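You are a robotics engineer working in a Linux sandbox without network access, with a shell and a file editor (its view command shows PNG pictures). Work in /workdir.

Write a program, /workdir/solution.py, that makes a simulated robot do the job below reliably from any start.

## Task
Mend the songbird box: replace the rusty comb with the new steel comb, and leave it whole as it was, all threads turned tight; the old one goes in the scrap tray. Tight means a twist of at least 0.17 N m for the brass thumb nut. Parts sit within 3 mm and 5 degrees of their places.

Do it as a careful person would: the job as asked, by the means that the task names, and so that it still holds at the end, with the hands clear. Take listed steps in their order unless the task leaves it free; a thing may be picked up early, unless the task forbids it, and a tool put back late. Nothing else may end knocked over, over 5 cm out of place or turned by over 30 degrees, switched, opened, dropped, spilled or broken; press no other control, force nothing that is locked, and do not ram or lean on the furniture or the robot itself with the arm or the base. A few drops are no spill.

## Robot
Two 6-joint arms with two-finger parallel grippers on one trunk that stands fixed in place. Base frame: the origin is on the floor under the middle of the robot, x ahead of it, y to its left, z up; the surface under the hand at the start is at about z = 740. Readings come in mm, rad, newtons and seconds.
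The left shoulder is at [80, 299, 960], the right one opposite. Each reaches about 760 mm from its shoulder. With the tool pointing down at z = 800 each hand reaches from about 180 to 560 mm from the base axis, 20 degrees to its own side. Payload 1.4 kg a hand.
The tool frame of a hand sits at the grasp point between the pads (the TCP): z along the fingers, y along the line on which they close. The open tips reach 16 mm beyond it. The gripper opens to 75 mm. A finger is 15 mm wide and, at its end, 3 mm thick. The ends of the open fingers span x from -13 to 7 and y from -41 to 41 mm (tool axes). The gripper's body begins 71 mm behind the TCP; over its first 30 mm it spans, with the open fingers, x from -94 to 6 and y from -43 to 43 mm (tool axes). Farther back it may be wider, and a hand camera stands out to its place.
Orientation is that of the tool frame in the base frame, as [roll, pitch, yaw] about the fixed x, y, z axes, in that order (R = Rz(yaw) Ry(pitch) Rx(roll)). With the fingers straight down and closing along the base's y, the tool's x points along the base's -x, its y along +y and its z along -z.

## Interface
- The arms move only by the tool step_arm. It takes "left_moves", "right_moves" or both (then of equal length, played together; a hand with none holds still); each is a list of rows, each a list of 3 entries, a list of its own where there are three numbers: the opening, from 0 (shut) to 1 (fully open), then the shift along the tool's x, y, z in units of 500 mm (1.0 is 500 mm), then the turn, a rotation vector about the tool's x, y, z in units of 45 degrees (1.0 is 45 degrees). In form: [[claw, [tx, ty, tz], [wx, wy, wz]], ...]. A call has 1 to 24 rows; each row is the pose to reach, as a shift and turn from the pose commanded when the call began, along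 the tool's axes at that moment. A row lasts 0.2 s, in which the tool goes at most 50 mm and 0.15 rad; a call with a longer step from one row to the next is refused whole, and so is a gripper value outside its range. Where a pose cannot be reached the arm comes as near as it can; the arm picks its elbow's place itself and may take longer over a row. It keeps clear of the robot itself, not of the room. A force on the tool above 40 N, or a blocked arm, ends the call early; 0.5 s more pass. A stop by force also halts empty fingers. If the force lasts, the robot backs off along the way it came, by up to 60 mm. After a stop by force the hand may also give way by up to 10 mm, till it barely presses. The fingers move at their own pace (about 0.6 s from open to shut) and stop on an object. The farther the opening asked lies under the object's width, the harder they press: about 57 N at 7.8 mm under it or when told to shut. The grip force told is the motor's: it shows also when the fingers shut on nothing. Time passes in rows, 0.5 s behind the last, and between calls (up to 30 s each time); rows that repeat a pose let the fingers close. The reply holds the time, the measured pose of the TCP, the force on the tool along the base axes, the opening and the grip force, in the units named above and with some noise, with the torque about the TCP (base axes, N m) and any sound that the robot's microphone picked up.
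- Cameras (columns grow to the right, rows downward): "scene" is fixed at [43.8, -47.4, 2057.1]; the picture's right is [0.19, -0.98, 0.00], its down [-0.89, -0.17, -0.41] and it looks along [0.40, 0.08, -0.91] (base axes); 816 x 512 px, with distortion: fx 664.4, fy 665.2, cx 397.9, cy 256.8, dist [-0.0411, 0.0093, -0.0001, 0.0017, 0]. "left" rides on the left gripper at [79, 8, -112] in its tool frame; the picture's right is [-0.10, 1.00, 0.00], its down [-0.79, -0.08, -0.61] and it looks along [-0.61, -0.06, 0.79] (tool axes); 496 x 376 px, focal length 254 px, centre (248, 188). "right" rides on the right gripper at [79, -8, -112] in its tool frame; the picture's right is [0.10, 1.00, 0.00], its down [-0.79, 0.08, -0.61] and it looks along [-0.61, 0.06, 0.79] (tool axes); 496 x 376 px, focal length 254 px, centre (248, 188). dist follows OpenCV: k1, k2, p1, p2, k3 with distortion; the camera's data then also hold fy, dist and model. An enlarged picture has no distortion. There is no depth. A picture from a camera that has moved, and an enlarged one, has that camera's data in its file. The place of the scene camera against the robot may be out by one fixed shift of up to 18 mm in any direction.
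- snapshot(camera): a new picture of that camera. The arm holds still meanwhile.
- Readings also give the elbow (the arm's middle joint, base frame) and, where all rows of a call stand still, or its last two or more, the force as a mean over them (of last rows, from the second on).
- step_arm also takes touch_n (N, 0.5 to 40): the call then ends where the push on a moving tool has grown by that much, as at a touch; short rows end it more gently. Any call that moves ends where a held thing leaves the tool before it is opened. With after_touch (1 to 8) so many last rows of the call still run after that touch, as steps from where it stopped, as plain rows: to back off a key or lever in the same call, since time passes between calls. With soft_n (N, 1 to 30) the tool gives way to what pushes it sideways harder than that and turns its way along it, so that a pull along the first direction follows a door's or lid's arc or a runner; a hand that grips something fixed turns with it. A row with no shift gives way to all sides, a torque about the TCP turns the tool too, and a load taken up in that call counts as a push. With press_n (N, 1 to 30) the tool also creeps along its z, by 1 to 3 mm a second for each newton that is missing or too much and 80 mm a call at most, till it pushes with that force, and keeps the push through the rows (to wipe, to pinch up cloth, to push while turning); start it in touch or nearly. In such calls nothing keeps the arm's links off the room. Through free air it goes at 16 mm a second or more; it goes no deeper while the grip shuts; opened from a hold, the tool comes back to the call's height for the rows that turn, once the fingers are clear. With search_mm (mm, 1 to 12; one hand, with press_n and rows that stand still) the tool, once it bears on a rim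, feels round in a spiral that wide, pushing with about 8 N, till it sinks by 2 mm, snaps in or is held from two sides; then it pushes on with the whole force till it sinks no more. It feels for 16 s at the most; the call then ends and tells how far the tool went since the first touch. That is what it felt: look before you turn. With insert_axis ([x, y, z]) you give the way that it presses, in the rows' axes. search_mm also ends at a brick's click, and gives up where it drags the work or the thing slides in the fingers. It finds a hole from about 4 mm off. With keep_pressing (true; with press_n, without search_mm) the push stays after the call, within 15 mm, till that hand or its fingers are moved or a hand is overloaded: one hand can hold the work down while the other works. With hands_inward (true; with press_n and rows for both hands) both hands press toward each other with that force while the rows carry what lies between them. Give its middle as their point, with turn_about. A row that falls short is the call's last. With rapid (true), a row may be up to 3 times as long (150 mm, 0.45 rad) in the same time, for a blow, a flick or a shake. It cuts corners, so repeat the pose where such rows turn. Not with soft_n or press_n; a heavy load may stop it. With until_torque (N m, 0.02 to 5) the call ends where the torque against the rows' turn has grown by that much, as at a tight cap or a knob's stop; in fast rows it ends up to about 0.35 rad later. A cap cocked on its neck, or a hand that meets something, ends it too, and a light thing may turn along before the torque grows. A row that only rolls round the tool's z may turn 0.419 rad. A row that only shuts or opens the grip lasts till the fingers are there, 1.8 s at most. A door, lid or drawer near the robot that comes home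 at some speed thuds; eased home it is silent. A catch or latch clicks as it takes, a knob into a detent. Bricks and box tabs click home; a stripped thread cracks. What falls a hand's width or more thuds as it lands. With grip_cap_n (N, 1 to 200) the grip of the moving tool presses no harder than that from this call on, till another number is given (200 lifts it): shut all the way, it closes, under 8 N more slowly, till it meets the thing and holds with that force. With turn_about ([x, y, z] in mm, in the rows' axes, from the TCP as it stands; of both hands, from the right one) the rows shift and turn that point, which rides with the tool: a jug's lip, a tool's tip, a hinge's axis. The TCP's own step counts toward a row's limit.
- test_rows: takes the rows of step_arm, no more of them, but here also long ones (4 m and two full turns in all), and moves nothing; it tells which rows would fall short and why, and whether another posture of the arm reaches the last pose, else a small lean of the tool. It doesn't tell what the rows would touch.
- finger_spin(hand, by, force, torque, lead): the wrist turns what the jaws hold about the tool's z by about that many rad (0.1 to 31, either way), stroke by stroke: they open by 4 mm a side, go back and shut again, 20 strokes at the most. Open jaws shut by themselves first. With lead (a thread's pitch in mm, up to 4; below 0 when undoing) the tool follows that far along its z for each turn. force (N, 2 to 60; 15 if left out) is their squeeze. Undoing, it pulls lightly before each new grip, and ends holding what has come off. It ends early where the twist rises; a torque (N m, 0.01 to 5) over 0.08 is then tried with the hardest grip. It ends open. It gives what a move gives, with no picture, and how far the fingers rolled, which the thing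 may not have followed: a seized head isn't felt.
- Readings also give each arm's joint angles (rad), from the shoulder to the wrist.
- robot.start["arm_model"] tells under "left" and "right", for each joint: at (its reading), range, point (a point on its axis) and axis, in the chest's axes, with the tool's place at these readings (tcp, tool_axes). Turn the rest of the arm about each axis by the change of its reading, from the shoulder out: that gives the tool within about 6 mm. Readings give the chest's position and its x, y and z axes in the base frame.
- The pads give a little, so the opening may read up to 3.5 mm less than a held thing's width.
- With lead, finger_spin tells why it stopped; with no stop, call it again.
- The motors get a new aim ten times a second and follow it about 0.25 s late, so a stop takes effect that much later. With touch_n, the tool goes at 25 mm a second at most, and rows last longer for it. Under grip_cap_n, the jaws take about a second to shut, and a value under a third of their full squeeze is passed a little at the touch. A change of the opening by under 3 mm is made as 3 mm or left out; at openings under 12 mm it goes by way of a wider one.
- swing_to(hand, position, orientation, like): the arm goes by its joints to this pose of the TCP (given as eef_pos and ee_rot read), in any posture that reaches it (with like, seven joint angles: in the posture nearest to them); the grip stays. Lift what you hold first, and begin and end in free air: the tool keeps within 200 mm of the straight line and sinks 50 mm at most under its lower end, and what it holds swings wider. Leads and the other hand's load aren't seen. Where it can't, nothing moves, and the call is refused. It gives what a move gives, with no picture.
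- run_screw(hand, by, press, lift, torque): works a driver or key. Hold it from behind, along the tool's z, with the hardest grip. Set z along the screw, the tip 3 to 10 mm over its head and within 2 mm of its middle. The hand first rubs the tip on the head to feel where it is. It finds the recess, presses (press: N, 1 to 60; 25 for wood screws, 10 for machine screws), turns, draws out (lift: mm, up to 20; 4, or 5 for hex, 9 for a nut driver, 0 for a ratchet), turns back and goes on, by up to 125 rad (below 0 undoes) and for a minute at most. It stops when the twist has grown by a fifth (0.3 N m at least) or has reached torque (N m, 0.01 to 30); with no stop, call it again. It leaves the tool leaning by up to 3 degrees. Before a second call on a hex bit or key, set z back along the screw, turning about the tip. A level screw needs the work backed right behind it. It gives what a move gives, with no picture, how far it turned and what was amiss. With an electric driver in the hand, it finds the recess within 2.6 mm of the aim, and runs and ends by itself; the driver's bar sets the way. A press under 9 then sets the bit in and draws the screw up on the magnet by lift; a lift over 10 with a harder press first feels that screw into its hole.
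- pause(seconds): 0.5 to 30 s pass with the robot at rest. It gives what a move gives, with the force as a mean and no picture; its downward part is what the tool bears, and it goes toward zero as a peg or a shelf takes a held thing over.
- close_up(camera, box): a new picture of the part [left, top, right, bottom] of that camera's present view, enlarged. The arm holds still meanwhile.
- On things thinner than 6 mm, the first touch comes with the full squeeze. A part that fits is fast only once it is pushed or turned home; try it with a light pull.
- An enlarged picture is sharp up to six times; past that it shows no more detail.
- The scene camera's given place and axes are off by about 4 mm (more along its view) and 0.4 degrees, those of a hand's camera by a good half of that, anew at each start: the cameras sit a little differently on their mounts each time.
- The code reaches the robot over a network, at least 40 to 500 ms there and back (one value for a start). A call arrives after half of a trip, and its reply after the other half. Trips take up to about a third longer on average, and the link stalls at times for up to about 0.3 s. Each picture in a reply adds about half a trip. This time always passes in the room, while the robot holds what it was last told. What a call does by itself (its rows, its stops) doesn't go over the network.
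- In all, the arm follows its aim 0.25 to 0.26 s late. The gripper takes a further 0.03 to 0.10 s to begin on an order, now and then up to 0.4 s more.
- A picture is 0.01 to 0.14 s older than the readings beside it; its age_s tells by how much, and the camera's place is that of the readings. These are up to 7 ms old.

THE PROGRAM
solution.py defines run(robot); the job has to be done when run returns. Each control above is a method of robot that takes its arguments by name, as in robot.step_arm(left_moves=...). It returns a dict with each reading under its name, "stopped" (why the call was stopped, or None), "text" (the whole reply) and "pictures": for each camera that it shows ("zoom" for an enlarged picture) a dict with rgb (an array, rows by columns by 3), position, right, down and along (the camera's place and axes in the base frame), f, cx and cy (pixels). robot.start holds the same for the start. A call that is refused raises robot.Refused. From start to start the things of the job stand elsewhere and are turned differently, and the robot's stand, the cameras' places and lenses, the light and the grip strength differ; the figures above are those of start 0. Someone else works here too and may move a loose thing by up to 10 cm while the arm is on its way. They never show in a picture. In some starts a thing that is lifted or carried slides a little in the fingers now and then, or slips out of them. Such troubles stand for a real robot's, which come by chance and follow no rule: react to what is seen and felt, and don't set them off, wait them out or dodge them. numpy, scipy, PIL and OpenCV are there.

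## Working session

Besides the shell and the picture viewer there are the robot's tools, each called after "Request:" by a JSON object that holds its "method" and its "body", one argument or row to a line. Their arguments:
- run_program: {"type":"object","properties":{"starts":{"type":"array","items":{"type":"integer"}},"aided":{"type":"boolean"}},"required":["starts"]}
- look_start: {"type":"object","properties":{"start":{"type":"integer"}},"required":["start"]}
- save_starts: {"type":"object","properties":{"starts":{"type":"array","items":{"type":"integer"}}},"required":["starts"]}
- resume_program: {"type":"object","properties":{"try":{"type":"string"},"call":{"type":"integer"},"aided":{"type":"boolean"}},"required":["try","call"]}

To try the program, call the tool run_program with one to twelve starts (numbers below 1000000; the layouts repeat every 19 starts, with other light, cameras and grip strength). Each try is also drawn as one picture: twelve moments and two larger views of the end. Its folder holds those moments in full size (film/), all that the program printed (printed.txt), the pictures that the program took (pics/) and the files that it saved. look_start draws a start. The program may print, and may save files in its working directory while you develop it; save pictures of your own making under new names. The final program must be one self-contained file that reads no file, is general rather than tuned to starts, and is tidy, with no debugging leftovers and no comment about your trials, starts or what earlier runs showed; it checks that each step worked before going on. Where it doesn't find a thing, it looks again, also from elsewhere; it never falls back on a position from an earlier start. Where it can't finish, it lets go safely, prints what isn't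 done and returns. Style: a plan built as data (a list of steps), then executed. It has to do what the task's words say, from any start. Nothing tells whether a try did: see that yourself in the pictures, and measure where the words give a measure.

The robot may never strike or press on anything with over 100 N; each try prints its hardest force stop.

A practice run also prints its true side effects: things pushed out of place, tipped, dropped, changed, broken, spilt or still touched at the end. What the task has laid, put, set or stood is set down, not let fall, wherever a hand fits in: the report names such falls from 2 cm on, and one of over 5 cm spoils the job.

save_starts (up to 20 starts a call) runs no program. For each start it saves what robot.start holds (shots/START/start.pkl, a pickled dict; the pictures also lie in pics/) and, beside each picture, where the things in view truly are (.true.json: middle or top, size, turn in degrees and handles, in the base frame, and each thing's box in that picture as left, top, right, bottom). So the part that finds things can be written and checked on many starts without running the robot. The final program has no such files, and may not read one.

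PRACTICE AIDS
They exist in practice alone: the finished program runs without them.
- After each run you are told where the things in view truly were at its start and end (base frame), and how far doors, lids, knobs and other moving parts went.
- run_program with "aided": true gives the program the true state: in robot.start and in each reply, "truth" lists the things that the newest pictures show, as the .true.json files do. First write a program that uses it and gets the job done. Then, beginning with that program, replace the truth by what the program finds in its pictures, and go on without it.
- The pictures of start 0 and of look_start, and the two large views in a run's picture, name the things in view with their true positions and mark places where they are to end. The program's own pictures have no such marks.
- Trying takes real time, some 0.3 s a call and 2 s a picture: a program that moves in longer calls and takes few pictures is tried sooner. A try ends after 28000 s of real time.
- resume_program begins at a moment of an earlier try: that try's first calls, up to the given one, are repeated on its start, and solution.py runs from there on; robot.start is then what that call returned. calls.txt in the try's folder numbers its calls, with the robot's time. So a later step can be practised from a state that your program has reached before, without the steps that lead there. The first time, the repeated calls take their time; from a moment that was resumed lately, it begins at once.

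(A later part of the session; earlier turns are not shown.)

View /workdir/runs/046_start180/film.png

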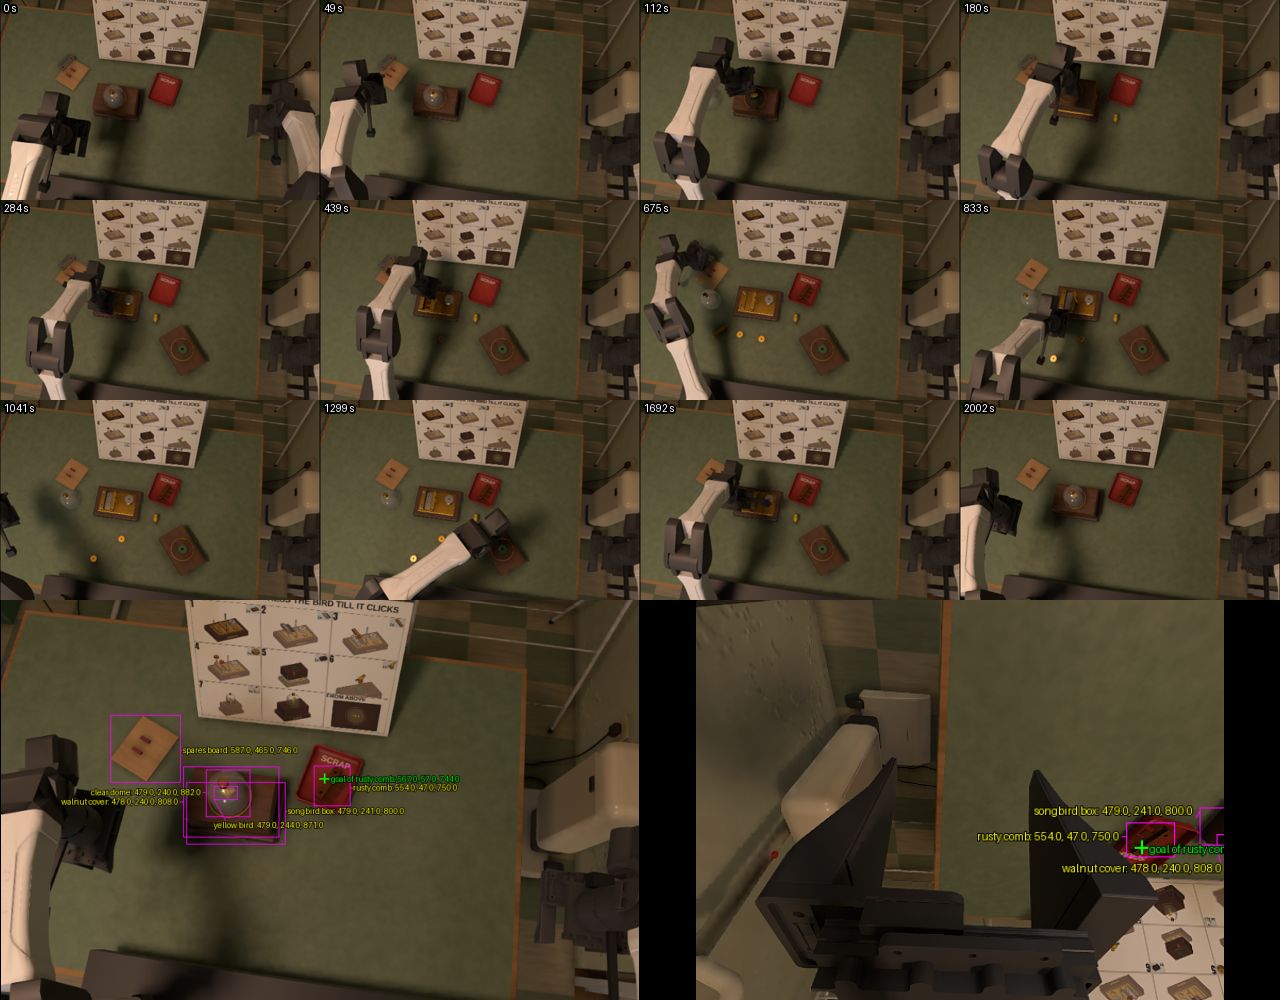

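```bash
cd /workdir && cat src/f_look.py
```

```text
# ---------------------------------------------------------------- seeing and finding

OUTLOOKS = [(560, 220, 480), (580, 440, 380), (560, -10, 400), (560, 240, 340), (380, 440, 380), (380, 220, 380),
            (380, 0, 380), (420, 600, 380)]
SHIFTED = spread((9, 9, 0), (0, 0, 6))
FLAT, ASKEW = spread((12, 12, 0.3), (0.05, 0.05, 6)), spread(4.5, 8)
SLANTS = [(0, 0), (-30, 0), (30, 0), (0, -16), (0, 16)]
ODD_SLANTS = [(across, side * along) for side in (-1, 1)
              for along, rolls in ((8, (-15, 15)), (24, (-30, -10, 10, 30)), (39, (-20, 0, 20))) for across in rolls]
SURE, LIKELY = 0.52, 0.45  # merits of a fit to a thing that is sought
SHOWS = 0.3  # share of its edges that a thing shows where it is expected


def best_of(fits):
    """The fit of most weight among those whose merit is near the best, or None."""
    merit = max((fit.merit for fit in fits), default=0)
    best = max((fit for fit in fits if fit.merit > merit - 0.15), key=lambda fit: fit.weight, default=None)
    if best:
        best.merit = merit
    return best


class Lookout(Bench):
    def shape(self, name, without=None):
        """A thing's shape; the box's includes those of its parts that show."""
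        if name != "box":
            return THINGS[name].shape
        outside = [n for n in self.seated if n in ("cover", "dome") or n == "bird" and "dome" not in self.seated]
        names, shape = (outside, BASE + POST) if "cover" in self.seated else (self.seated, BASE + POST + WORKS)
        return shape + [piece for n in names if n != without for piece in placed(PARTS[n].shape, self.seated[n])]

    def pictures(self, name, focus=None, radius=55):
        """Views of a thing: a close-up of a small one; of a large one the whole picture and a close-up of focus."""
        arm, thing = self.arm, THINGS[name]
        T, cov, _ = self.calibration.expect(name, arm.q, arm.reading)
        if thing.radius < 60:
            return [arm.close_up(apply(T, thing.middle), thing.radius + 6 + 2 * np.sqrt(cov[0, 0] + cov[1, 1]))]
        return [arm.view()] + ([] if focus is None else [arm.close_up(apply(T, focus), radius)])

    def screens(self, name):
        """What may hide a thing from the hand's camera, as shapes with their poses in the hand's frame."""
        found = [(PARTS[self.held].shape, self.hold)] if self.held else []
        if name in PARTS:
            eye, middle = (self.arm.T @ self.arm.mount)[:3, 3], apply(self.places[name], PARTS[name].middle)
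            found += [(self.shape(other), inv(self.arm.T) @ self.places[other]) for other in self.lying - {name, "tray"}
                      if THINGS[other].gap(self.places[other], line(eye, middle, 10)[0]) < PARTS[name].radius]
        return found

    def sight(self, name, views, without=None):
        """Lays a thing's shape onto the views and, if it fits, corrects its place and the hand's."""
        arm = self.arm
        T, cov, H = self.calibration.expect(name, arm.q, arm.reading)
        others = self.screens(name)
        if without:
            others.append((PARTS[without].shape, T @ self.seated[without]))
        fit = Fit(views, self.shape(name, without), T, cov, others)
        if fit.share < 0.56:
            shifted = Fit(views, fit.shape, T, cov + SHIFTED, others)
            if shifted.share > max(0.5, fit.share + 0.1) and shifted.count > 0.6 * fit.count:
                self.calibration.loosen(name, SHIFTED)
                fit = shifted
        fit.good = fit.share > SHOWS and fit.count > 40
        if fit.good:
            self.calibration.learn(fit, H)
        return fit

    def expect_at_place(self, name, views):
        """Measures a thing, unless it is hidden; raises if it is gone."""
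        fit = self.sight(name, views)
        if fit.count > 120 and not fit.good:
            self.lose(name, self.places[name])
            raise Trouble(f"the {name} is not where it was")

    def look_at(self, name):
        """Looks at a thing where it is, on the box or off it."""
        if name in self.seated:
            self.expect_at_place("box", self.pictures("box", apply(self.seated[name], (0, 0, PARTS[name].grip))))
        else:
            self.expect_at_place(name, self.pictures(name))

    def inspect(self, views=None):
        """Measures how the held part sits in the fingers, which it may have slid in."""
        arm, part = self.arm, PARTS[self.held]
        if views is None:
            views = [arm.view() if part.radius > 60 else arm.close_up(apply(self.hold, part.middle), part.radius + 8)]
        carry = adjoint(inv(self.hold) @ pose((0, 0, 10)))
        roll = spread(0, (0, 0, 4 if self.held == "bird" else 0))
        fit, slid, far = (Fit(views, part.shape, self.hold, carry @ cov @ carry.T + roll) for cov in (
            spread((0.8, 0.5, 0.8), 0.35), spread((3, 1, 3), (1.5, 5, 1.5)), spread((6, 1, 6), (2, 15, 2))))
        for other in (slid, far):
            if other.score > fit.score + 0.1 * other.count:
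                fit = other
        if fit.share > SHOWS:
            self.hold = fit.T
        return fit

    def learn_camera(self):
        """Finds where the hand's camera sits from the outline of the fingers."""
        arm = self.arm
        arm.set_opening(45)
        views = [arm.view(bare=True), arm.view([160, 120, 336, 253], bare=True)]
        fit = Fit(views[:1], finger_outline(arm.width), np.eye(4), spread(2.5, 0.2))
        fit = Fit(views, finger_outline(arm.width), fit.T, spread(1.5, 0.2))
        if fit.share < 0.45:
            raise Trouble("the hand's camera does not show the fingers")
        arm.mount = inv(fit.T) @ arm.mount
        return fit

    def view_from(self, target, distance, turn=0.0, pitch=20.0):
        """Goes where the camera shows the target clear of the fingers, as nearly as asked as the arm can."""
        options = [(abs(p - pitch) + abs(d - distance) / 5 + abs(t - turn) / 2, p, d, t) for p in range(0, 46, 5)
                   for d in distance * np.array([0.8, 1, 1.2, 1.5]) for t in {turn, turn / 2, 0}]
        for _, p, d, t in sorted(options):
            axes = tool((0, 0, 0), self.bearing(target) + t, p)[:3, :3]
            hand = pose(target - axes @ (d * np.array([-0.36, -0.06, 0.93]) + [79, 8, -112]), axes)
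            if hand[0, 3] < 600 and -130 < hand[1, 3] < 700 and hand[2, 3] > self.ceiling() \
                    and self.arm.room(hand) > 0.05 and self.clearance([hand]) > 30:
                self.travel(hand)
                return True
        return False

    def scan(self, name, view, centre, tiles):
        """Scored poses of a thing that lies on the table round centre, by the edges in the view."""
        thing, shape, back, tile = THINGS[name], self.shape(name), inv(self.arm.T), 130
        rests = thing.rests[:1] if self.lost[name] is None else thing.rests
        for index, rest in itertools.product(np.ndindex(tiles, tiles), rests):
            middle = np.r_[centre[:2] + (np.array(index) - (tiles - 1) / 2) * tile, TABLE + 6 * (name == "steel comb")]
            scale = np.linalg.norm(apply(back, middle) - view.mount[:3, 3]) / view.f
            slack = max(thing.radius / 16, 1.3 * scale)
            steps = np.arange(-tile / 2, tile / 2, 1.4 * slack)
            spots = middle + np.stack(np.meshgrid(steps, steps, [0]), axis=-1).reshape(-1, 3)
            spots = spots[view.shows(view.pixels(apply(back, spots))) & (spots[:, 0] > NEAR_EDGE - 30)
                          & ~self.over_box(spots) & (np.linalg.norm(spots[:, :2] - self.shoulder, axis=1) < REACH)]
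            for yaw in thing.headings(rest, slack) if len(spots) else ():
                T = level(*spots.mean(axis=0), yaw) @ rest
                marks = Marks(view, shape, back @ T, (), 2 * slack / scale, whole=True)
                value = marks.likeness(back @ T, (spots - spots.mean(axis=0)) @ T[:3, :3], round(2 * slack / scale) / 2)
                yield value.max(), level(*spots[value.argmax()], yaw) @ rest

    def masked_view(self):
        """A picture in which the box and the parts whose places are known are blanked out."""
        back = inv(self.arm.T)
        hidden = [apply(back @ self.where(name), box_points(*solid.bounds, 999))
                  for name in self.known() - {"tray"} for solid in THINGS[name].bulk]
        if self.held:
            hidden.append(apply(self.hold, box_points(PARTS[self.held].low, PARTS[self.held].high, 999)))
        view = self.arm.view()
        view.blank([corners for corners in hidden if apply(inv(view.mount), corners)[:, 2].min() > 30])
        return view

    def plausible(self, name, T):
        """Whether a part at T would rest on the table or against something, and not be inside it."""
        core, lowest = apply(T, PARTS[name].core), PARTS[name].span(T)[0] - TABLE
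        borne = self.gap(core) < 10 or lowest < 14 and PARTS[name].tilt(T) < 30
        return borne and lowest > -7 and not self.buried(core)

    def identify(self, name, guess):
        """The best fit of a thing on the table about the guess, in a close-up, or None.

        It lies flat and the right way up, unless the picture clearly shows otherwise.
        """
        arm, thing, fits = self.arm, THINGS[name], []
        middle = apply(guess, thing.middle)
        seen = apply(inv(arm.T), middle)
        view = arm.close_up(seen, 1.2 * thing.radius + 25)
        coarse = view.reduced(max(1, int(thing.radius / 28 * view.f / np.linalg.norm(seen - view.mount[:3, 3]))))
        hypotheses, count = [(guess, ASKEW)] * (name in PARTS), 4 if self.lost[name] is None else 8
        for T in thing.likeliest(self.scan(name, coarse, middle, 1), count, thing.radius / 4, 25):
            tip = adjoint(pose(axes=T[:3, :3].T))
            hypotheses += [(raised(T, TABLE - thing.span(T)[0]), tip @ FLAT @ tip.T)] + [(T, ASKEW)] * (name in PARTS)
        for T, cov in hypotheses:
            self.calibration.place(name, T, cov)
            expected = self.calibration.expect(name, arm.q, arm.reading)[:2]
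            fit = Fit([view], self.shape(name), *expected, self.screens(name))
            oddness = max(0.0, 4 * thing.off_colour(fit) - 0.25) + max(0.0, thing.tilt(arm.T @ fit.T) - 12) / 100
            fit.supposed, fit.merit = (T, cov), fit.merit / thing.clarity - oddness
            fit.weight = fit.evidence() * (0.85 if cov is ASKEW else 1) * (0.93 if lean(T) > 1 else 1)
            log("    guess", cov is not ASKEW, txt(T), "->", txt(arm.T @ fit.T), f"{fit.merit:.2f} {fit.weight:.0f}", fit.count) #dev
            if name not in PARTS or self.plausible(name, arm.T @ fit.T):
                fits.append(fit)
        return best_of(fits)

    def second_look(self, name, T):
        """Goes nearer to what may be a lost thing, and to another side; gives the best fit there, if any."""
        middle, last = apply(T, THINGS[name].middle), self.lost.pop(name)
        self.calibration.place(name, T, ASKEW)
        self.lying.add(name)
        try:
            turn = 25 if middle[1] < self.shoulder[1] else -25
            there = self.view_from(middle, 190 + 1.1 * THINGS[name].radius, turn)
        finally:
            self.lose(name, last)
        return self.identify(name, T) if there else None

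    def accept(self, name, fit, merit):
        """Notes a lost thing as found by this fit, if that has the merit."""
        if not fit or fit.merit < merit:
            return False
        T, cov = fit.supposed
        self.calibration.place(name, self.turned_as_before(name, T), cov)
        if self.sight(name, fit.views).good:
            self.places[name] = raised(self.places[name], max(0.0, TABLE - THINGS[name].span(self.places[name])[0]))
            self.lying.add(name)
            del self.lost[name]
        return name in self.lying

    def box_view(self, point, radius):
        """A close-up of a place on the box, in the box's frame and without the edges of what is known."""
        arm = self.arm
        view = arm.close_up(apply(inv(arm.T) @ self.places["box"], point), radius)
        self.sight("box", [view])
        view = view.copy(inv(self.calibration.expect("box", arm.q, arm.reading)[0]) @ view.mount)
        for name in self.lying:
            view.blank_edges(self.shape(name), inv(self.places["box"]) @ self.places[name], 3 if name == "box" else 8)
        return view

    def relief(self):
        """The heights of the cores of the box and its parts on a 2 mm grid round it, without the thin uprights."""
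        heights = np.full((300, 300), -2, np.float32)
        for name, T in {"box": np.eye(4), **self.seated}.items():
            for solid in THINGS[name].bulk:
                if min((solid.bounds[1] - solid.bounds[0])[:2]) > 15:
                    points = apply(T, solid.core(1.9))
                    np.maximum.at(heights, tuple(np.int32(points[:, :2].T / 2 + 150.5)), points[:, 2])
        return heights

    def scan_box(self, name, views, slants):
        """Scored poses, in the box's frame, of a part that rests on the box or beside it."""
        part, relief = PARTS[name], self.relief()
        inner = part.bulk[0].core(2)
        inner = inner[::len(inner) // 7]
        slack = max(part.radius / 16, 1.4)
        pixels = [slack * view.f / np.linalg.norm(view.mount[:3, 3]) for view in views]
        tiles = [box_points((x, y, 0), (x + 105, y + 135, 0), 1.4 * slack) for x in (-105, 0) for y in (-135, 0)]
        for rest, (across, along) in itertools.product(part.rests, slants):
            rest = part.resting(rot(along * DEG * Y) @ rot(across * DEG * X) @ rest[:3, :3])
            for yaw, spots in itertools.product(part.headings(rest, slack), tiles):
                T = level(0, 0, 0, yaw) @ rest
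                core = np.float32(apply(T, part.core[::len(part.core) // 70 | 1]))
                cells = np.int32((np.float32(spots[:, None, :2]) + core[:, :2]) / 2 + 150.5)
                spots = spots + np.outer((relief[cells[..., 0], cells[..., 1]] - core[:, 2]).max(axis=1) + 4, UP)
                T, shifts = pose(spots.mean(axis=0)) @ T, (spots - spots.mean(axis=0)) @ T[:3, :3]
                value = sum(Marks(view, part.shape, T, (), 2.5 * size, whole=True)
                            .likeness(T, shifts, round(2 * size) / 2) for view, size in zip(views, pixels))
                body = apply(T, shifts[:, None] + inner)
                for view in views:
                    value -= 12 * np.maximum(np.median(view.off_tint(part.tint, body), axis=1) - 0.05, 0)
                yield value.max() - 0.2 * bool(across or along), T @ pose(shifts[value.argmax()])

    def identify_on_box(self, name, views, guesses):
        part, fits = PARTS[name], []
        for guess in guesses:
            fit = Fit(views, part.shape, guess, spread(3, 7), [(self.shape("box"), np.eye(4))])
            fit.merit, fit.weight = fit.merit / part.clarity - max(0.0, 4 * part.off_colour(fit) - 0.25), fit.evidence()
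            log("    guess on box", txt(guess), "->", txt(fit.T), f"{fit.merit:.2f} {fit.weight:.0f}", fit.count, self.plausible(name, self.places["box"] @ fit.T)) #dev
            if self.plausible(name, self.places["box"] @ fit.T):
                fits.append(fit)
        return best_of(fits)

    def search_box(self, name, slants):
        """The best fit on or beside the box, in pictures from three sides at once and then also in a closer one."""
        part, top = PARTS[name], self.box_top() * UP
        views = [self.box_view(top, 90 + part.radius / 2) for turn, pitch in ((-50, 20), (0, 5), (50, 20))
                 if self.view_from(apply(self.places["box"], top), 320, turn, pitch)]
        guesses = views and part.likeliest(self.scan_box(name, views, slants), 3 * len(slants), part.radius / 4, 25)
        fit = self.identify_on_box(name, views, guesses)
        if fit and fit.merit > 0.33:
            middle = apply(fit.T, part.middle)
            if self.view_from(apply(self.places["box"], middle), 190 + 1.1 * part.radius, turn=25):
                return self.identify_on_box(name, views + [self.box_view(middle, 1.2 * part.radius + 20)], [fit.T])
        return fit

    def accept_on_box(self, name, fit, merit):
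        if fit and fit.merit > merit:
            self.calibration.place(name, self.turned_as_before(name, self.places["box"] @ fit.T), spread(1.2, 1))
            self.lying.add(name)
            del self.lost[name]
        return name in self.lying

    def outlooks(self, name, side):
        """Where to look for a thing, as (x, y, distance): first where it was last or else on the given side."""
        if self.lost[name] is None:
            return sorted(OUTLOOKS, key=lambda outlook: (outlook[0] < 500, -side * outlook[1]))
        last = apply(self.lost[name], THINGS[name].middle)[:2]
        return [(*last + 45 * unit(last - self.shoulder), 400),
                *sorted(OUTLOOKS, key=lambda outlook: np.linalg.norm(last - outlook[:2]))]

    def find(self, name, side=0):
        """Searches for a thing; a likely fit is taken only after a second look."""
        arm, thing, last, doubts, on_box = self.arm, THINGS[name], self.lost.setdefault(name, None), [], None
        if not self.held:
            arm.opening = 0
        box_turn = None
        if last is not None and name in PARTS:
            box_turn = 1 if self.lost_near_box(name, 0) else 2 if self.lost_near_box(name, 60) else 4
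        for turn, (x, y, distance) in enumerate(self.outlooks(name, side), 1):
            if turn == box_turn:
                on_box = self.search_box(name, SLANTS)
                if self.accept_on_box(name, on_box, SURE + 0.05):
                    return
            target, fits = np.array([x, y, TABLE]), []
            if self.view_from(target, distance, pitch=np.interp(x, (300, 560), (5, 25))):
                for guess in thing.likeliest(self.scan(name, self.masked_view(), target, 5), 6, 40):
                    fits += filter(None, [self.identify(name, guess)])
                    if fits and fits[-1].merit > 0.6:
                        break
            best = max(fits, key=lambda fit: fit.merit, default=None)
            fit = best and best.merit > 0.36 and self.second_look(name, arm.T @ best.T)
            if self.accept(name, fit, SURE):
                return
            if fit and fit.merit > LIKELY - 0.05:
                doubts.append((fit.merit, len(doubts), arm.T @ fit.T))
        if not (self.accept_on_box(name, on_box, LIKELY)
                or doubts and self.accept(name, self.second_look(name, max(doubts)[2]), LIKELY)
                or box_turn and self.accept_on_box(name, self.search_box(name, ODD_SLANTS), LIKELY)
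                or self.accept_on_box(name, on_box, LIKELY - 0.08)):
            raise Trouble(f"the {name} is nowhere to be seen")

    def survey_box(self):
        """Looks at the box from several sides, which also shows how the hand is off its readings."""
        for turn, pitch in ((-40, 15), (10, 35), (55, 20)):
            self.view_from(apply(self.places["box"], (0, 0, 70)), 325, turn, pitch)
            self.look_at("box")
```

```bash
cd /workdir && awk '$2>815 && $2<1560' runs/046_start180/calls.txt | awk '{printf "%s:%s:%s ", $1,$2,substr($4,1,5)} END{print ""}' && ls runs/046_start180/pics | head -8 && ls runs/046_start180/pics | grep png | wc -l && cat mont.py && cat lastpics.py && cat runs/046_start180/pics/$(ls runs/046_start180/pics | grep json | sed -n 20p)
```

```text
389:816.9:step_ 390:818.6:step_ 391:820.2:step_ 392:822.1:step_ 393:823.9:step_ 394:824.5:snaps 395:825.1:close 396:830.6:step_ 397:831.1:close 398:832.9:step_ 399:834.5:step_ 400:837.4:step_ 401:840.0:step_ 402:840.5:snaps 403:842.6:close 404:847.9:step_ 405:848.3:snaps 406:850.3:close 407:852.7:close 408:855.3:close 409:858.0:close 410:860.8:close 411:863.5:close 412:869.5:step_ 413:870.0:snaps 414:872.1:close 415:874.5:close 416:877.3:close 417:880.0:close 418:882.7:close 419:885.1:close 420:892.6:step_ 421:893.1:close 422:897.1:step_ 423:897.5:close 424:901.7:step_ 425:902.2:close 426:935.6:step_ 427:936.1:close 428:936.8:close 429:940.8:step_ 430:941.4:snaps 431:943.2:close 432:945.9:close 433:948.2:close 434:950.7:close 435:953.0:close 436:955.8:close 437:961.0:step_ 438:961.5:snaps 439:962.9:close 440:965.2:close 441:967.8:close 442:970.3:close 443:972.2:close 444:974.9:close 445:980.0:step_ 446:980.5:snaps 447:982.1:close 448:984.6:close 449:987.2:close 450:989.4:close 451:992.2:close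 452:994.6:close 453:1002.0:step_ 454:1002.5:snaps 455:1004.3:close 456:1006.9:close 457:1009.6:close 458:1014.5:step_ 459:1015.0:close 460:1022.6:step_ 461:1025.6:step_ 462:1026.2:snaps 463:1028.3:close 464:1030.7:close 465:1033.0:close 466:1035.3:close 467:1038.0:close 468:1040.5:close 469:1048.3:step_ 470:1048.7:snaps 471:1050.3:close 472:1053.1:close 473:1055.5:close 474:1057.9:close 475:1060.6:close 476:1062.6:close 477:1068.6:step_ 478:1069.2:close 479:1073.2:step_ 480:1073.7:close 481:1077.9:step_ 482:1078.4:close 483:1111.8:step_ 484:1112.4:close 485:1113.1:close 486:1115.8:step_ 487:1117.9:step_ 488:1120.8:step_ 489:1123.6:step_ 490:1124.0:snaps 491:1125.8:close 492:1131.1:step_ 493:1131.8:snaps 494:1133.8:close 495:1136.2:close 496:1138.5:close 497:1141.3:close 498:1143.8:close 499:1146.4:close 500:1153.9:step_ 501:1154.4:close 502:1155.2:close 503:1163.2:step_ 504:1163.8:snaps 505:1165.9:close 506:1168.5:close 507:1170.9:close 508:1173.6:close 509:1176.0:close 510:1178.6:close 511:1185.7:step_ 512:1186.3:close 513:1190.3:step_ 514:1190.8:close 515:1195.0:step_ 516:1195.5:close 517:1228.7:step_ 518:1229.2:close 519:1229.9:close 520:1233.8:step_ 521:1234.3:snaps 522:1236.0:close 523:1238.7:close 524:1241.1:close 525:1243.6:close 526:1245.9:close 527:1248.4:close 528:1253.5:step_ 529:1254.0:snaps 530:1255.4:close 531:1258.0:close 532:1260.3:close 533:1262.9:close 534:1265.0:close 535:1267.7:close 536:1272.8:step_ 537:1273.3:snaps 538:1275.0:close 539:1277.6:close 540:1279.8:close 541:1282.3:close 542:1284.4:close 543:1286.8:close 544:1293.9:step_ 545:1294.4:snaps 546:1296.2:close 547:1298.8:close 548:1301.3:close 549:1303.6:close 550:1306.0:close 551:1308.3:close 552:1316.4:step_ 553:1318.2:step_ 554:1318.7:snaps 555:1320.9:close 556:1323.5:close 557:1326.0:close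 558:1328.3:close 559:1331.0:close 560:1333.6:close 561:1341.7:step_ 562:1342.1:snaps 563:1343.8:close 564:1346.3:close 565:1349.0:close 566:1351.7:close 567:1354.0:close 568:1356.1:close 569:1362.0:step_ 570:1362.5:close 571:1366.5:step_ 572:1367.0:close 573:1371.2:step_ 574:1371.8:close 575:1405.0:step_ 576:1405.5:close 577:1406.2:close 578:1409.0:step_ 579:1410.8:step_ 580:1413.6:step_ 581:1416.5:step_ 582:1417.0:snaps 583:1419.1:close 584:1421.8:close 585:1427.2:step_ 586:1427.8:close 587:1433.4:step_ 588:1433.9:close 589:1436.2:step_ 590:1436.8:close 591:1439.1:step_ 592:1439.7:close 593:1441.8:step_ 594:1443.8:step_ 595:1445.4:step_ 596:1445.8:close 597:1452.3:step_ 598:1454.3:step_ 599:1454.8:snaps 600:1455.5:close 601:1458.7:step_ 602:1459.2:snaps 603:1460.0:close 604:1462.8:step_ 605:1464.3:step_ 606:1465.6:step_ 607:1467.1:step_ 608:1468.5:step_ 609:1471.1:step_ 610:1472.7:step_ 611:1477.9:step_ 612:1481.3:step_ 613:1482.0:snaps 614:1482.7:close 615:1485.8:step_ 616:1491.4:step_ 617:1494.9:step_ 618:1496.7:step_ 619:1501.9:step_ 620:1505.4:step_ 621:1507.2:step_ 622:1512.6:step_ 623:1516.1:step_ 624:1516.6:snaps 625:1517.3:close 626:1520.3:step_ 627:1525.6:step_ 628:1529.0:step_ 629:1530.9:step_ 630:1536.2:step_ 631:1539.8:step_ 632:1541.6:step_ 633:1547.0:step_ 634:1550.5:step_ 635:1551.0:snaps 636:1551.6:close 637:1554.8:step_ 
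000_left.json
000_left.png
000_right.json
000_right.png
000_scene.json
000_scene.png
005_left.json
005_left.png
356
import sys, cv2, numpy as np
def mont(files, out, cols=3, w=None):
    ims=[cv2.imread(f) if isinstance(f,str) else f for f in files]
    if w: ims=[cv2.resize(i,(w,int(i.shape[0]*w/i.shape[1])),interpolation=cv2.INTER_AREA if i.shape[1]>w else cv2.INTER_CUBIC) for i in ims]
    H=max(i.shape[0] for i in ims); W=max(i.shape[1] for i in ims)
    rows=(len(ims)+cols-1)//cols
    M=np.zeros((rows*H,cols*W,3),np.uint8)
    for k,i in enumerate(ims):
        r,c=divmod(k,cols); M[r*H:r*H+i.shape[0],c*W:c*W+i.shape[1]]=i
        lab=files[k].split('/')[-1][:-4] if isinstance(files[k],str) else str(k)
        cv2.putText(M,lab,(c*W+3,r*H+14),0,0.45,(0,255,255),1)
    cv2.imwrite(out,M)
if __name__=='__main__':
    mont(sys.argv[4:],sys.argv[1],int(sys.argv[2]),int(sys.argv[3]) or None)
import sys
from dv import *
run=sys.argv[1]; sel=eval(sys.argv[2]); cols=int(sys.argv[3]) if len(sys.argv)>3 else 4
st,S=shots(run)
idx=list(range(len(S)))
idx=idx[sel] if isinstance(sel,slice) else [idx[i] for i in sel]
ims=[]
for i in idx:
    im=bright(S[i][0]['rgb'][:,:,::-1]).copy(); cv2.putText(im,f'pic {i}',(40,14),0,0.5,(255,255,255),1); ims.append(im)
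mont(ims,'v/a.png',cols,int(sys.argv[4]) if len(sys.argv)>4 else None); print(len(S))
{"position": [357.8, 251.8, 1042.2], "right": [0.1097, 0.9929, 0.0458], "down": [0.4684, -0.0924, 0.8787], "along": [0.8767, -0.0749, -0.4752], "f": 577.4, "cx": 257.1, "cy": 364.3, "age_s": 0.044}
```

```bash
cd /workdir && cat src/e_bench.py && cat src/y_plan.py && cat src/z_dev.py
```

```text
# ---------------------------------------------------------------- moving among the things

NEAR_EDGE = 200.0
REACH = 690.0
STAND = Thing([Block((-200, -420, TABLE - 50), (175, 420, TABLE + 130)), Drum(60, 300, TABLE, 1030, 60)], 360)
BODY = np.vstack([box_points((-100, -49, -190), (11, 49, -66), 28), box_points((-100, -49, -52), (11, 49, -52), 12),
                  box_points((7, -24, -150), (97, 40, -96), 20), box_points((111, -24, -150), (111, 40, -112), 20)])
HEEL = [(-32, -16), (-42, -25), (-50, -31), (-58, -36), (-68, -40), (-78, -43), (-88, -45), (-99, -47)]


def hand_points(width):
    """Points that fill the fingers and, with some room to spare, their heels, the hand's body and its camera."""
    finger = [(x, y, z) for z in [*np.linspace(15.4, -9, 9), -15, -22, -30, -40, -50]
              for x in np.linspace(6, np.interp(-z, (-15.4, 7, 30, 50), (-5, -23, -36, -48)), 6)
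              for y in (0, np.interp(-z, (-15.4, 12, 50), (2.6, 8, 25)))]
    finger += [(x, share * -z, z) for x, z in HEEL for share in (0, 0.28, 0.56)]
    return np.vstack([BODY, *[np.add(finger, [0, width / 2, 0]) * [1, side, 1] for side in (-1, 1)]])


def facing(hand):
    """The heading of a hand, as tool takes it."""
    return np.arctan2(-hand[0, 1], hand[1, 1]) / DEG


class Bench:
    """What is where, and how the left hand gets about between it all.

    Each thing is seated on the box, lying by itself, held or lost.
    """

    def __init__(self, robot):
        self.robot, self.arm = robot, Arm(robot, "left")
        self.calibration, self.places = self.arm.calibration, self.arm.calibration.places
        self.shoulder = self.arm.kinematics.points[0, :2]
        self.seated = {name: part.seat for name, part in PARTS.items() if name not in ("steel comb", "upturned comb")}
        self.lying, self.lost = set(), {}
        self.held, self.hold, self.pinch, self.balked = None, None, None, False
        self.shunned, self.outlines = [], {}

    def where(self, name):
        return self.places["box"] @ self.seated[name] if name in self.seated else self.places[name]

    def known(self):
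        return self.lying | set(self.seated if "box" in self.lying else ())

    def lose(self, name, last):
        """Notes that a thing is lost, with the pose that it had last (None if it has not been seen yet)."""
        self.lying.discard(name)
        self.seated.pop(name, None)
        self.lost[name] = last

    def lost_near_box(self, name, margin):
        return self.lost[name] is not None and self.over_box(self.lost[name][:3, 3], margin)

    def turned_as_before(self, name, T):
        """Of the poses in which a lost thing looks as it does at T, the one nearest to its last."""
        last, symmetry = self.lost[name], THINGS[name].symmetry
        if last is None or lean(T) > 25:
            return T
        turn = heading(inv(T) @ last)
        return T @ level(0, 0, 0, turn - wrap(turn, symmetry) if symmetry else turn)

    def over_box(self, points, margin=0.0):
        if "box" not in self.lying:
            return np.False_
        local = apply(inv(self.places["box"]), points)
        return np.all(np.abs(local[..., :2]) < THINGS["box"].high[:2] + margin, axis=-1)

    def in_tray(self, name):
        return name in self.lying and np.all(
            np.abs(apply(inv(self.places["tray"]) @ self.where(name), PARTS[name].middle)) < (35, 28, 17))

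    def box_top(self):
        """The height up to which something that has fallen onto the box may rest."""
        return 94 if "cover" in self.seated else 58

    def ceiling(self):
        """The height that the hand keeps above while a thing is lost."""
        tops = [self.box_top() + THINGS[name].high[2] + 25 for name in self.lost if self.lost_near_box(name, 40)]
        return TABLE + (max([135] + tops) if self.lost else 0)

    def bearing(self, point):
        return np.arctan2(*(point[:2] - self.shoulder)[::-1]) / DEG

    def gap(self, points, ignore=()):
        """The least distance from the points to the things and to the robot's own stand."""
        return min([STAND.gap(pose(), points)]
                   + [THINGS[name].gap(self.where(name), points) for name in self.known() - set(ignore)])

    def buried(self, points):
        """Whether many of the points lie well inside the things."""
        inside = [solid.depth(apply(inv(self.where(name)), points)) > 1.2
                  for name in self.known() for solid in THINGS[name].bulk]
        return np.mean(np.any(inside, axis=0)) > 0.22

    def cloud(self, hands, width):
        """Points that fill the hand at each of these poses."""
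        if round(width) not in self.outlines:
            self.outlines[round(width)] = hand_points(width)
        return np.vstack([apply(hand, self.outlines[round(width)]) for hand in hands])

    def clearance(self, hands):
        """The least gap between the hand, with what it holds, at these poses and the table or the things on it."""
        points = self.cloud(hands, self.arm.opening)
        if self.held:
            load = box_points(PARTS[self.held].low, PARTS[self.held].high)
            points = np.vstack([points, *[apply(hand @ self.hold, load) for hand in hands]])
        return min(self.gap(points), points[:, 2].min() - TABLE)

    def off_stand(self, hand):
        """The pose, moved ahead till the hand is well clear of the robot's own stand."""
        while STAND.gap(pose(), self.cloud([hand], self.arm.opening)) < 30:
            hand = pose(8 * X) @ hand
        return hand

    def travel(self, goal):
        """Goes to a pose in free air, over whatever stands between; a long way leads over any loose part."""
        arm, kinematics = self.arm, self.arm.kinematics
        ends, least = [arm.T, goal], self.ceiling()
        if np.linalg.norm(ends[0][:2, 3] - goal[:2, 3]) > 80:
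            tops = [PARTS[name].span(self.places[name])[1] for name in self.lying & set(PARTS)]
            least = max(least, max(tops, default=TABLE) + 30 + (PARTS[self.held].grip if self.held else 0))
        for height in np.linspace(max(min(T[2, 3] for T in ends), least), TABLE + 335, 18):
            tops = [arm.as_read(raised(T, max(0, height - T[2, 3]))) for T in ends]
            first, last = (kinematics.inverse(T, bend=0.6)[0] for T in tops)
            joints = np.linspace(first, last, int(np.abs((last - first) * [2, 2, 2, 1, 1, 1]).max() / 0.12) + 2)
            path = [self.off_stand(kinematics.forward(q)[0]) for q in joints]
            if self.clearance([T @ self.calibration.error(q) for T, q in zip(path, joints)]) > 22:
                break
        arm.glide(path + [arm.as_read(goal)], pace=40)
        self.check()

    def check(self):
        """Raises where the last move lost what the hand held or was stopped."""
        arm, name = self.arm, self.held
        if name and arm.stopped:
            arm.send([arm.aim] * 3)
            arm.stopped = arm.stopped or "a move was cut short"
        if name and abs(arm.width - self.pinch.width) > 4:
            self.held = None
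            self.lose(name, arm.T @ self.hold)
            raise Trouble(f"the {name} slipped out of the fingers")
        if arm.stopped:
            raise Trouble(f"the arm was stopped: {arm.stopped}")


# ---------------------------------------------------------------- the job

class Job(Fitting):
    """The steps of the job. Each can be begun again from wherever a trouble left it."""

    def get_ready(self):
        Arm(self.robot, "right").go(tool((280, -330, 1000)))
        self.arm.go(tool((300, 400, 1000)), tool((300, 420, 900), 50))
        self.learn_camera()
        self.arm.go(tool((300, 400, 1000)))

    def locate(self, name, side):
        if name not in self.lying:
            self.find(name, side)
        if name == "box":
            self.survey_box()

    def fetch(self, name):
        if name in self.lying:
            self.pick_up(name)
        elif name in self.seated:
            (self.unscrew if name.endswith("nut") else self.take_off)(name)

    def put_aside(self, name):
        self.fetch(name)
        self.set_down(self.parking())

    def old_comb(self):
        """The name that the rusty comb goes by: where it has fallen on its back, it is taken as it lies."""
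        for name, other in (("rusty comb", "upturned comb"), ("upturned comb", "rusty comb")):
            if name in self.lying and lean(self.where(name)) > 110:
                turn = inv(UPTURN) if name == "rusty comb" else UPTURN
                self.calibration.place(other, self.where(name) @ turn, spread((3, 3, 1), (1, 1, 3)))
                self.lying ^= {name, other}
        return "upturned comb" if "upturned comb" in (*self.lying, self.held) else "rusty comb"

    def scrap(self):
        name = self.old_comb()
        if self.in_tray(name):
            return
        self.fetch(name)
        self.view_from(self.places["tray"][:3, 3], 270, turn=25, pitch=28)
        self.look_at("tray")
        self.travel(raised(self.tray_spot(PARTS[name], self.hold), 45) @ inv(self.hold))
        self.look_at("tray")
        self.set_down(self.tray_spot(PARTS[name], self.hold))
        if not self.in_tray(name):
            raise Trouble(f"the {name} is not in the tray")

    def fetch_to_fit(self, name):
        """Takes a part, and takes it anew from the table if the first grip doesn't suit the box."""
        part = PARTS[name]
        self.fetch(name)
        for _ in range(3):
            if not self.held_handily():
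                self.set_down(self.parking(part.grasp(part.yaw, part.pitch)))
                self.pick_up(name)

    def put_on(self, name):
        self.fetch_to_fit(name)
        seat = self.seat_for_held()
        if name == "bird":
            self.thread_on(seat, 6)
            self.snap_home(seat)
        else:
            self.thread_on(seat, 2.8)
            height = self.lower(self.places["box"] @ seat)
            if name in ("cover", "dome"):
                self.arm.settle(self.hand_over(seat, height), within=0.7)
        self.let_go()
        self.seated[name] = seat
        self.check_seat(name)

    def screw_on(self, name):
        if name in self.amiss:
            self.put_aside(name)
            self.amiss.remove(name)
            self.lose(name, self.where(name))
            self.find(name)
        if name in self.seated:
            self.reach_round(name, self.swing(name)[1])
        else:
            self.fetch_to_fit(name)
            self.start_nut()
        self.run_down(name)

    def withdraw(self):
        self.travel(tool((300, 400, 1000)))

    def get_clear(self):
        """Brings the hand straight up out of whatever it was at, with what it holds or else open."""
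        arm = self.arm
        if not self.held:
            arm.glide([arm.reading], pace=6)
            arm.set_opening(min(FULL_OPENING, max(arm.width, 17) + 11))
        rise = 15 + (PARTS[self.held].free if self.held else 45)
        if arm.T[2, 3] < TABLE + 260:
            arm.go(self.off_stand(raised(arm.T, rise)), pace=8)

    def recover(self, afresh):
        """Gets clear and finds what is lost; to begin afresh, it also puts down what it holds."""
        self.get_clear()
        for name in sorted(self.lost, key=list(THINGS).index):
            if name not in PARTS or not self.seen_on_box(name):
                self.find(name)
        if afresh and self.held:
            self.set_down(self.parking())

    def stand_down(self):
        """Puts down what the hand holds and takes the hand away."""
        for _ in range(3):
                self.get_clear()
                if self.held:
                    self.set_down(self.parking())
                return self.withdraw()


PLAN = [
    ("get the arms and the hand's camera ready", Job.get_ready),
    *[(f"find the {name}", Job.locate, name, side) for name, side in (("box", 0), ("steel comb", 1), ("tray", -1))],
    *[(f"take the {name} off", Job.put_aside, name) for name in ("dome", "bird", "cover")],
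    *[(f"unscrew the {name}", Job.put_aside, name) for name in ("near nut", "far nut")],
    ("take the bar off", Job.put_aside, "bar"),
    ("put the rusty comb in the scrap tray", Job.scrap),
    *[(f"put the {name} on", Job.put_on, name) for name in ("steel comb", "bar")],
    *[(f"turn the {name} on tight", Job.screw_on, name) for name in ("far nut", "near nut")],
    *[(f"put the {name} on", Job.put_on, name) for name in ("cover", "bird", "dome")],
    ("take the hand clear", Job.withdraw),
]
ATTEMPTS = 8


def attempt(job, text, action, *arguments):
    """Does one step, again after a trouble; tells whether it was done."""
    for count in range(ATTEMPTS):
        try:
            if count:
                job.recover(afresh=count > 1)
            action(job, *arguments)
            return True
        except Exception as trouble:
            print(f"{text}: {trouble}")
            log("!! TROUBLE", text, trouble, "" if isinstance(trouble, Trouble) else traceback.format_exc()) #dev
    return False


def run(robot):
    job = Job(robot)
    for index, step in enumerate(PLAN):
        if not attempt(job, *step):
            job.stand_down()
            print("Not done:", "; ".join(text for text, *_ in PLAN[index:]))
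            return
    print("The box is mended and whole, and the rusty comb lies in the scrap tray.")


import pickle, os, sys, time, traceback
np.set_printoptions(precision=2,suppress=True,linewidth=170)
SIX=np.array([1,1,1,DEG,DEG,DEG])
def realtime():
    open('.t','w').write('x'); return os.stat('.t').st_mtime
class Rec:
    "dev only: logs every call"
    def __init__(s,robot,n=0):
        s.r=robot; s.start=robot.start; s.Refused=robot.Refused; s.n=n
        s.L=[('start',{},s.strip(s.start),None)]; s.n=n; s.f=open('dbg.txt','w'); s.np=0; s.t0=realtime(); s.fits=[]; s.truth={}
        s.note(s.start)
    def note(s,r):
        if r.get('truth'): s.last_truth=r['truth']
        for t in r.get('truth') or []: s.truth[t['name']]=t
    def strip(s,r):
        d={k:v for k,v in r.items() if k!='pictures'}; d['pics']={c:{**{k:v for k,v in p.items() if k!='rgb'}} for c,p in r.get('pictures',{}).items()}; return d
    def __getattr__(s,name):
        def call(**kw):
            s.n+=1
            r=getattr(s.r,name)(**kw); s.note(r)
            s.L.append((name if name not in('snapshot','close_up') else 'snap',kw,s.strip(r),None))
            if 'left_eef_pos' in r:
                extra=[l for l in r['text'].split('\n') if not l.startswith(('left_','right_','chest','t:','left joints','right joints'))]
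                o={k:v for k,v in kw.items() if not k.endswith('_moves') and k not in('rapid','grip_cap_n')}
                s.log(f"#{s.n} {len(kw.get('left_moves',kw.get('right_moves',[])))}r {o or ''} t={r['t']:.0f} p={r['left_eef_pos']} F={np.round(r.get('left_mean force',r['left_contact_force']),1).tolist()} Tz={r['left_ft_torque'][2]} w={r['left_gripper_width']} {' | '.join(extra)}")
            else: s.np+=1
            return r
        return call
    def log(s,*a): print(*a,file=s.f,flush=True)
    def save(s):
        pickle.dump(s.L,open('log.pkl','wb')); pickle.dump(freeze(s.fits),open('fits.pkl','wb'))
def freeze(o,memo=None):
    memo={} if memo is None else memo
    if isinstance(o,Rec): return ('@robot',)
    if isinstance(o,Pinch): return {'@pinch':list(o)}
    if id(o) in memo: return memo[id(o)][0]
    if isinstance(o,dict):
        d={}; memo[id(o)]=(d,o); d.update({k:freeze(v,memo) for k,v in o.items() if k not in('reply','cache','tone','tensor')}); return d
    if isinstance(o,(list,tuple)): return type(o)(freeze(v,memo) for v in o)
    if globals().get(type(o).__name__) is type(o) and hasattr(o,'__dict__'):
        d={'@':type(o).__name__}; memo[id(o)]=(d,o); d['v']=freeze(o.__dict__,memo); return d
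    return o
def thaw(o,robot=None,memo=None):
    memo={} if memo is None else memo
    if isinstance(o,tuple) and len(o)==1 and isinstance(o[0],str) and o[0]=='@robot': return robot
    if id(o) in memo: return memo[id(o)]
    if isinstance(o,dict) and '@pinch' in o: return Pinch(*o['@pinch'])
    if isinstance(o,dict) and '@' in o:
        x=object.__new__(globals()[o['@']]); memo[id(o)]=x; x.__dict__.update(thaw(o['v'],robot,memo)); return x
    if isinstance(o,dict):
        d={}; memo[id(o)]=d; d.update({k:thaw(v,robot,memo) for k,v in o.items()}); return d
    if isinstance(o,(list,tuple)): return type(o)(thaw(v,robot,memo) for v in o)
    return o
REC=[None]
def log(*a): REC[0].log(*a)
_view=Arm.view
def _v(self,*a,**k):
    v=_view(self,*a,**k); v.index=REC[0].np-1; return v
def _wrapfit(cls,name):
    f=getattr(cls,name)
    def g(self,*a,**k):
        r=f(self,*a,**k); F=r
        if isinstance(F,Fit):
            what=a[0] if a and isinstance(a[0],str) else self.held
            log(f"  {name} {what} fit{len(REC[0].fits)} pic{[getattr(v,'index',-1) for v in F.views]} share={F.share:.2f} n={F.count} d={as_nudge(inv(F.guess)@F.T)/SIX}")
            REC[0].fits.append(dict(what=what,views=[(getattr(v,'index',-1),v.mount) for v in F.views],width=self.arm.width,shape=F.shape,others=F.others,guess=F.guess,prior=F.prior,T=F.T,hand=self.arm.T))
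        else: log(f"  {name} {[x for x in a if isinstance(x,(str,int,float))]} -> {r}")
        return r
    setattr(cls,name,g)
def txt(T): return f'({T[0,3]:.0f},{T[1,3]:.0f},{T[2,3]:.0f},{heading(T):.0f}|{lean(T):.0f})'
def dev_run(robot,steps,resume=None,until=None):
    Arm.view=_v
    for n in ('sight','inspect','learn_camera','lower'): _wrapfit(Job,n)
    for n in ('plan_shove','righting_grasp'):
        def g(self,*a,f=getattr(Job,n),n=n):
            t=time.process_time(); r=f(self,*a); log(f"  {n} ->",r and ([txt(h) for h in r] if n=='plan_shove' else (txt(self.where(a[0])@r[0]),r[1].width,r[2])),f"{time.process_time()-t:.1f}s"); return r
        setattr(Job,n,g)
    for n in ('parking','tray_spot'):
        def g(self,*a,f=getattr(Job,n),n=n):
            t=time.process_time(); r=f(self,*a); log(f"  {n} -> {txt(r)} hand {facing(r@inv(self.hold if n=='parking' else a[1])):.0f} {time.process_time()-t:.1f}s"); return r
        setattr(Job,n,g)
    first=0
    if resume:
        ck=pickle.load(open(f'/workdir/runs/{resume[0]}/ck_{resume[1]}.pkl','rb'))
        rec=REC[0]=Rec(robot,ck['n']); job=thaw(ck['job'],rec); first=int(str(resume[1]).split('r')[0]); job.outlines={}; job.lost={n:p if p is None or np.ndim(p)==2 else pose(p) for n,p in job.lost.items()}; job.__dict__.setdefault('amiss',set()); job.__dict__.setdefault('balked',False); job.__dict__.setdefault('pinch',PARTS[job.held or 'bar'].pinches[0])
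    else:
        rec=REC[0]=Rec(robot); job=Job(rec)
    now=[first]; rcv=Job.recover
    def ck(tag,text):
        job.outlines={}; pickle.dump(dict(n=rec.n,job=freeze(job)),open(f'ck_{tag}.pkl','wb'))
        log(f"== step {tag} at call {rec.n} real {realtime()-rec.t0:.0f}s cpu {time.process_time():.0f}s: {text}")
    def recover(self,afresh=False): ck(f'{now[0]}r{rec.n}','recover'); rcv(self,afresh)
    Job.recover=recover
    try:
        if resume and 'r' in str(resume[1]):
            try: job.recover()
            except Trouble as e: log('!! TROUBLE',e)
        for i,step in list(enumerate(steps))[first:until]:
            now[0]=i; ck(i,step[0])
            if not attempt(job,*step):
                job.stand_down(); print('NOT DONE',step[0]); break
        else: ck(i+1,'end'); print('done')
    except Exception:
        log(traceback.format_exc()); print(traceback.format_exc()[-600:])
    finally: rec.save()
```

```bash
cd /workdir && ls runs/046_start180/pics | grep png | awk -F_ '$1>=395 && $1<=600' | tr '\n' ' '; P=runs/046_start180/pics; python mont.py v/a.png 4 400 $P/398_*.png $P/403_*.png $P/404_*.png $P/406_*.png $P/414_*.png $P/491_*.png $P/492_*.png $P/494_*.png $P/502_*.png $P/503_*.png $P/583_*.png $P/585_*.png $P/587_*.png $P/589_*.png $P/591_*.png
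```

```text
395_zoom.png 397_left.png 398_zoom.png 400_left.png 402_zoom.png 415_left.png 416_zoom.png 418_zoom.png 420_zoom.png 422_zoom.png 428_zoom.png 430_left.png 431_zoom.png 433_left.png 434_zoom.png 447_left.png 448_zoom.png 450_zoom.png 456_left.png 457_zoom.png 459_left.png 460_zoom.png 461_zoom.png 462_zoom.png 463_zoom.png 464_zoom.png 465_zoom.png 467_left.png 468_zoom.png 469_zoom.png 470_zoom.png 472_zoom.png 473_zoom.png 474_zoom.png 476_zoom.png 478_zoom.png 480_zoom.png 483_zoom.png 484_zoom.png 486_left.png 487_zoom.png 488_zoom.png 489_zoom.png 490_zoom.png 491_zoom.png 492_zoom.png 494_left.png 495_zoom.png 496_zoom.png 497_zoom.png 498_zoom.png 499_zoom.png 500_zoom.png 502_left.png 503_zoom.png 504_zoom.png 505_zoom.png 507_zoom.png 508_zoom.png 509_zoom.png 511_left.png 512_zoom.png 513_zoom.png 514_zoom.png 516_zoom.png 519_left.png 520_zoom.png 521_zoom.png 522_zoom.png 523_zoom.png 524_zoom.png 525_zoom.png 528_left.png 529_zoom.png 530_zoom.png 531_zoom.png 532_zoom.png 533_zoom.png 534_zoom.png 536_zoom.png 538_zoom.png 540_zoom.png 543_zoom.png 544_zoom.png 549_left.png 550_zoom.png 552_left.png 553_zoom.png 554_zoom.png 555_zoom.png 556_zoom.png 557_zoom.png 558_zoom.png 560_zoom.png 561_zoom.png 563_left.png 564_zoom.png 565_zoom.png 566_zoom.png 568_zoom.png 569_zoom.png 570_zoom.png 572_zoom.png 574_zoom.png 576_zoom.png 578_zoom.png 579_zoom.png 582_left.png 583_zoom.png 584_zoom.png 585_zoom.png 586_zoom.png 587_zoom.png 588_zoom.png 590_left.png 591_zoom.png 592_zoom.png 593_zoom.png 594_zoom.png 595_zoom.png 596_zoom.png 598_left.png 599_zoom.png 600_zoom.png [ WARN:0@0.014] global loadsave.cpp:275 findDecoder imread_('runs/046_start180/pics/403_*.png'): can't open/read file: check file path/integrity
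[ WARN:0@0.014] global loadsave.cpp:275 findDecoder imread_('runs/046_start180/pics/404_*.png'): can't open/read file: check file path/integrity
[ WARN:0@0.014] global loadsave.cpp:275 findDecoder imread_('runs/046_start180/pics/406_*.png'): can't open/read file: check file path/integrity
[ WARN:0@0.014] global loadsave.cpp:275 findDecoder imread_('runs/046_start180/pics/414_*.png'): can't open/read file: check file path/integrity
[ WARN:0@0.062] global loadsave.cpp:275 findDecoder imread_('runs/046_start180/pics/589_*.png'): can't open/read file: check file path/integrity
Traceback (most recent call last):
  File "/workdir/mont.py", line 14, in <module>
    mont(sys.argv[4:],sys.argv[1],int(sys.argv[2]),int(sys.argv[3]) or None)
    ~~~~^^^^^^^^^^^^^^^^^^^^^^^^^^^^^^^^^^^^^^^^^^^^^^^^^^^^^^^^^^^^^^^^^^^^
  File "/workdir/mont.py", line 4, in mont
    if w: ims=[cv2.resize(i,(w,int(i.shape[0]*w/i.shape[1])),interpolation=cv2.INTER_AREA if i.shape[1]>w else cv2.INTER_CUBIC) for i in ims]
                                   ^^^^^^^
AttributeError: 'NoneType' object has no attribute 'shape'
```

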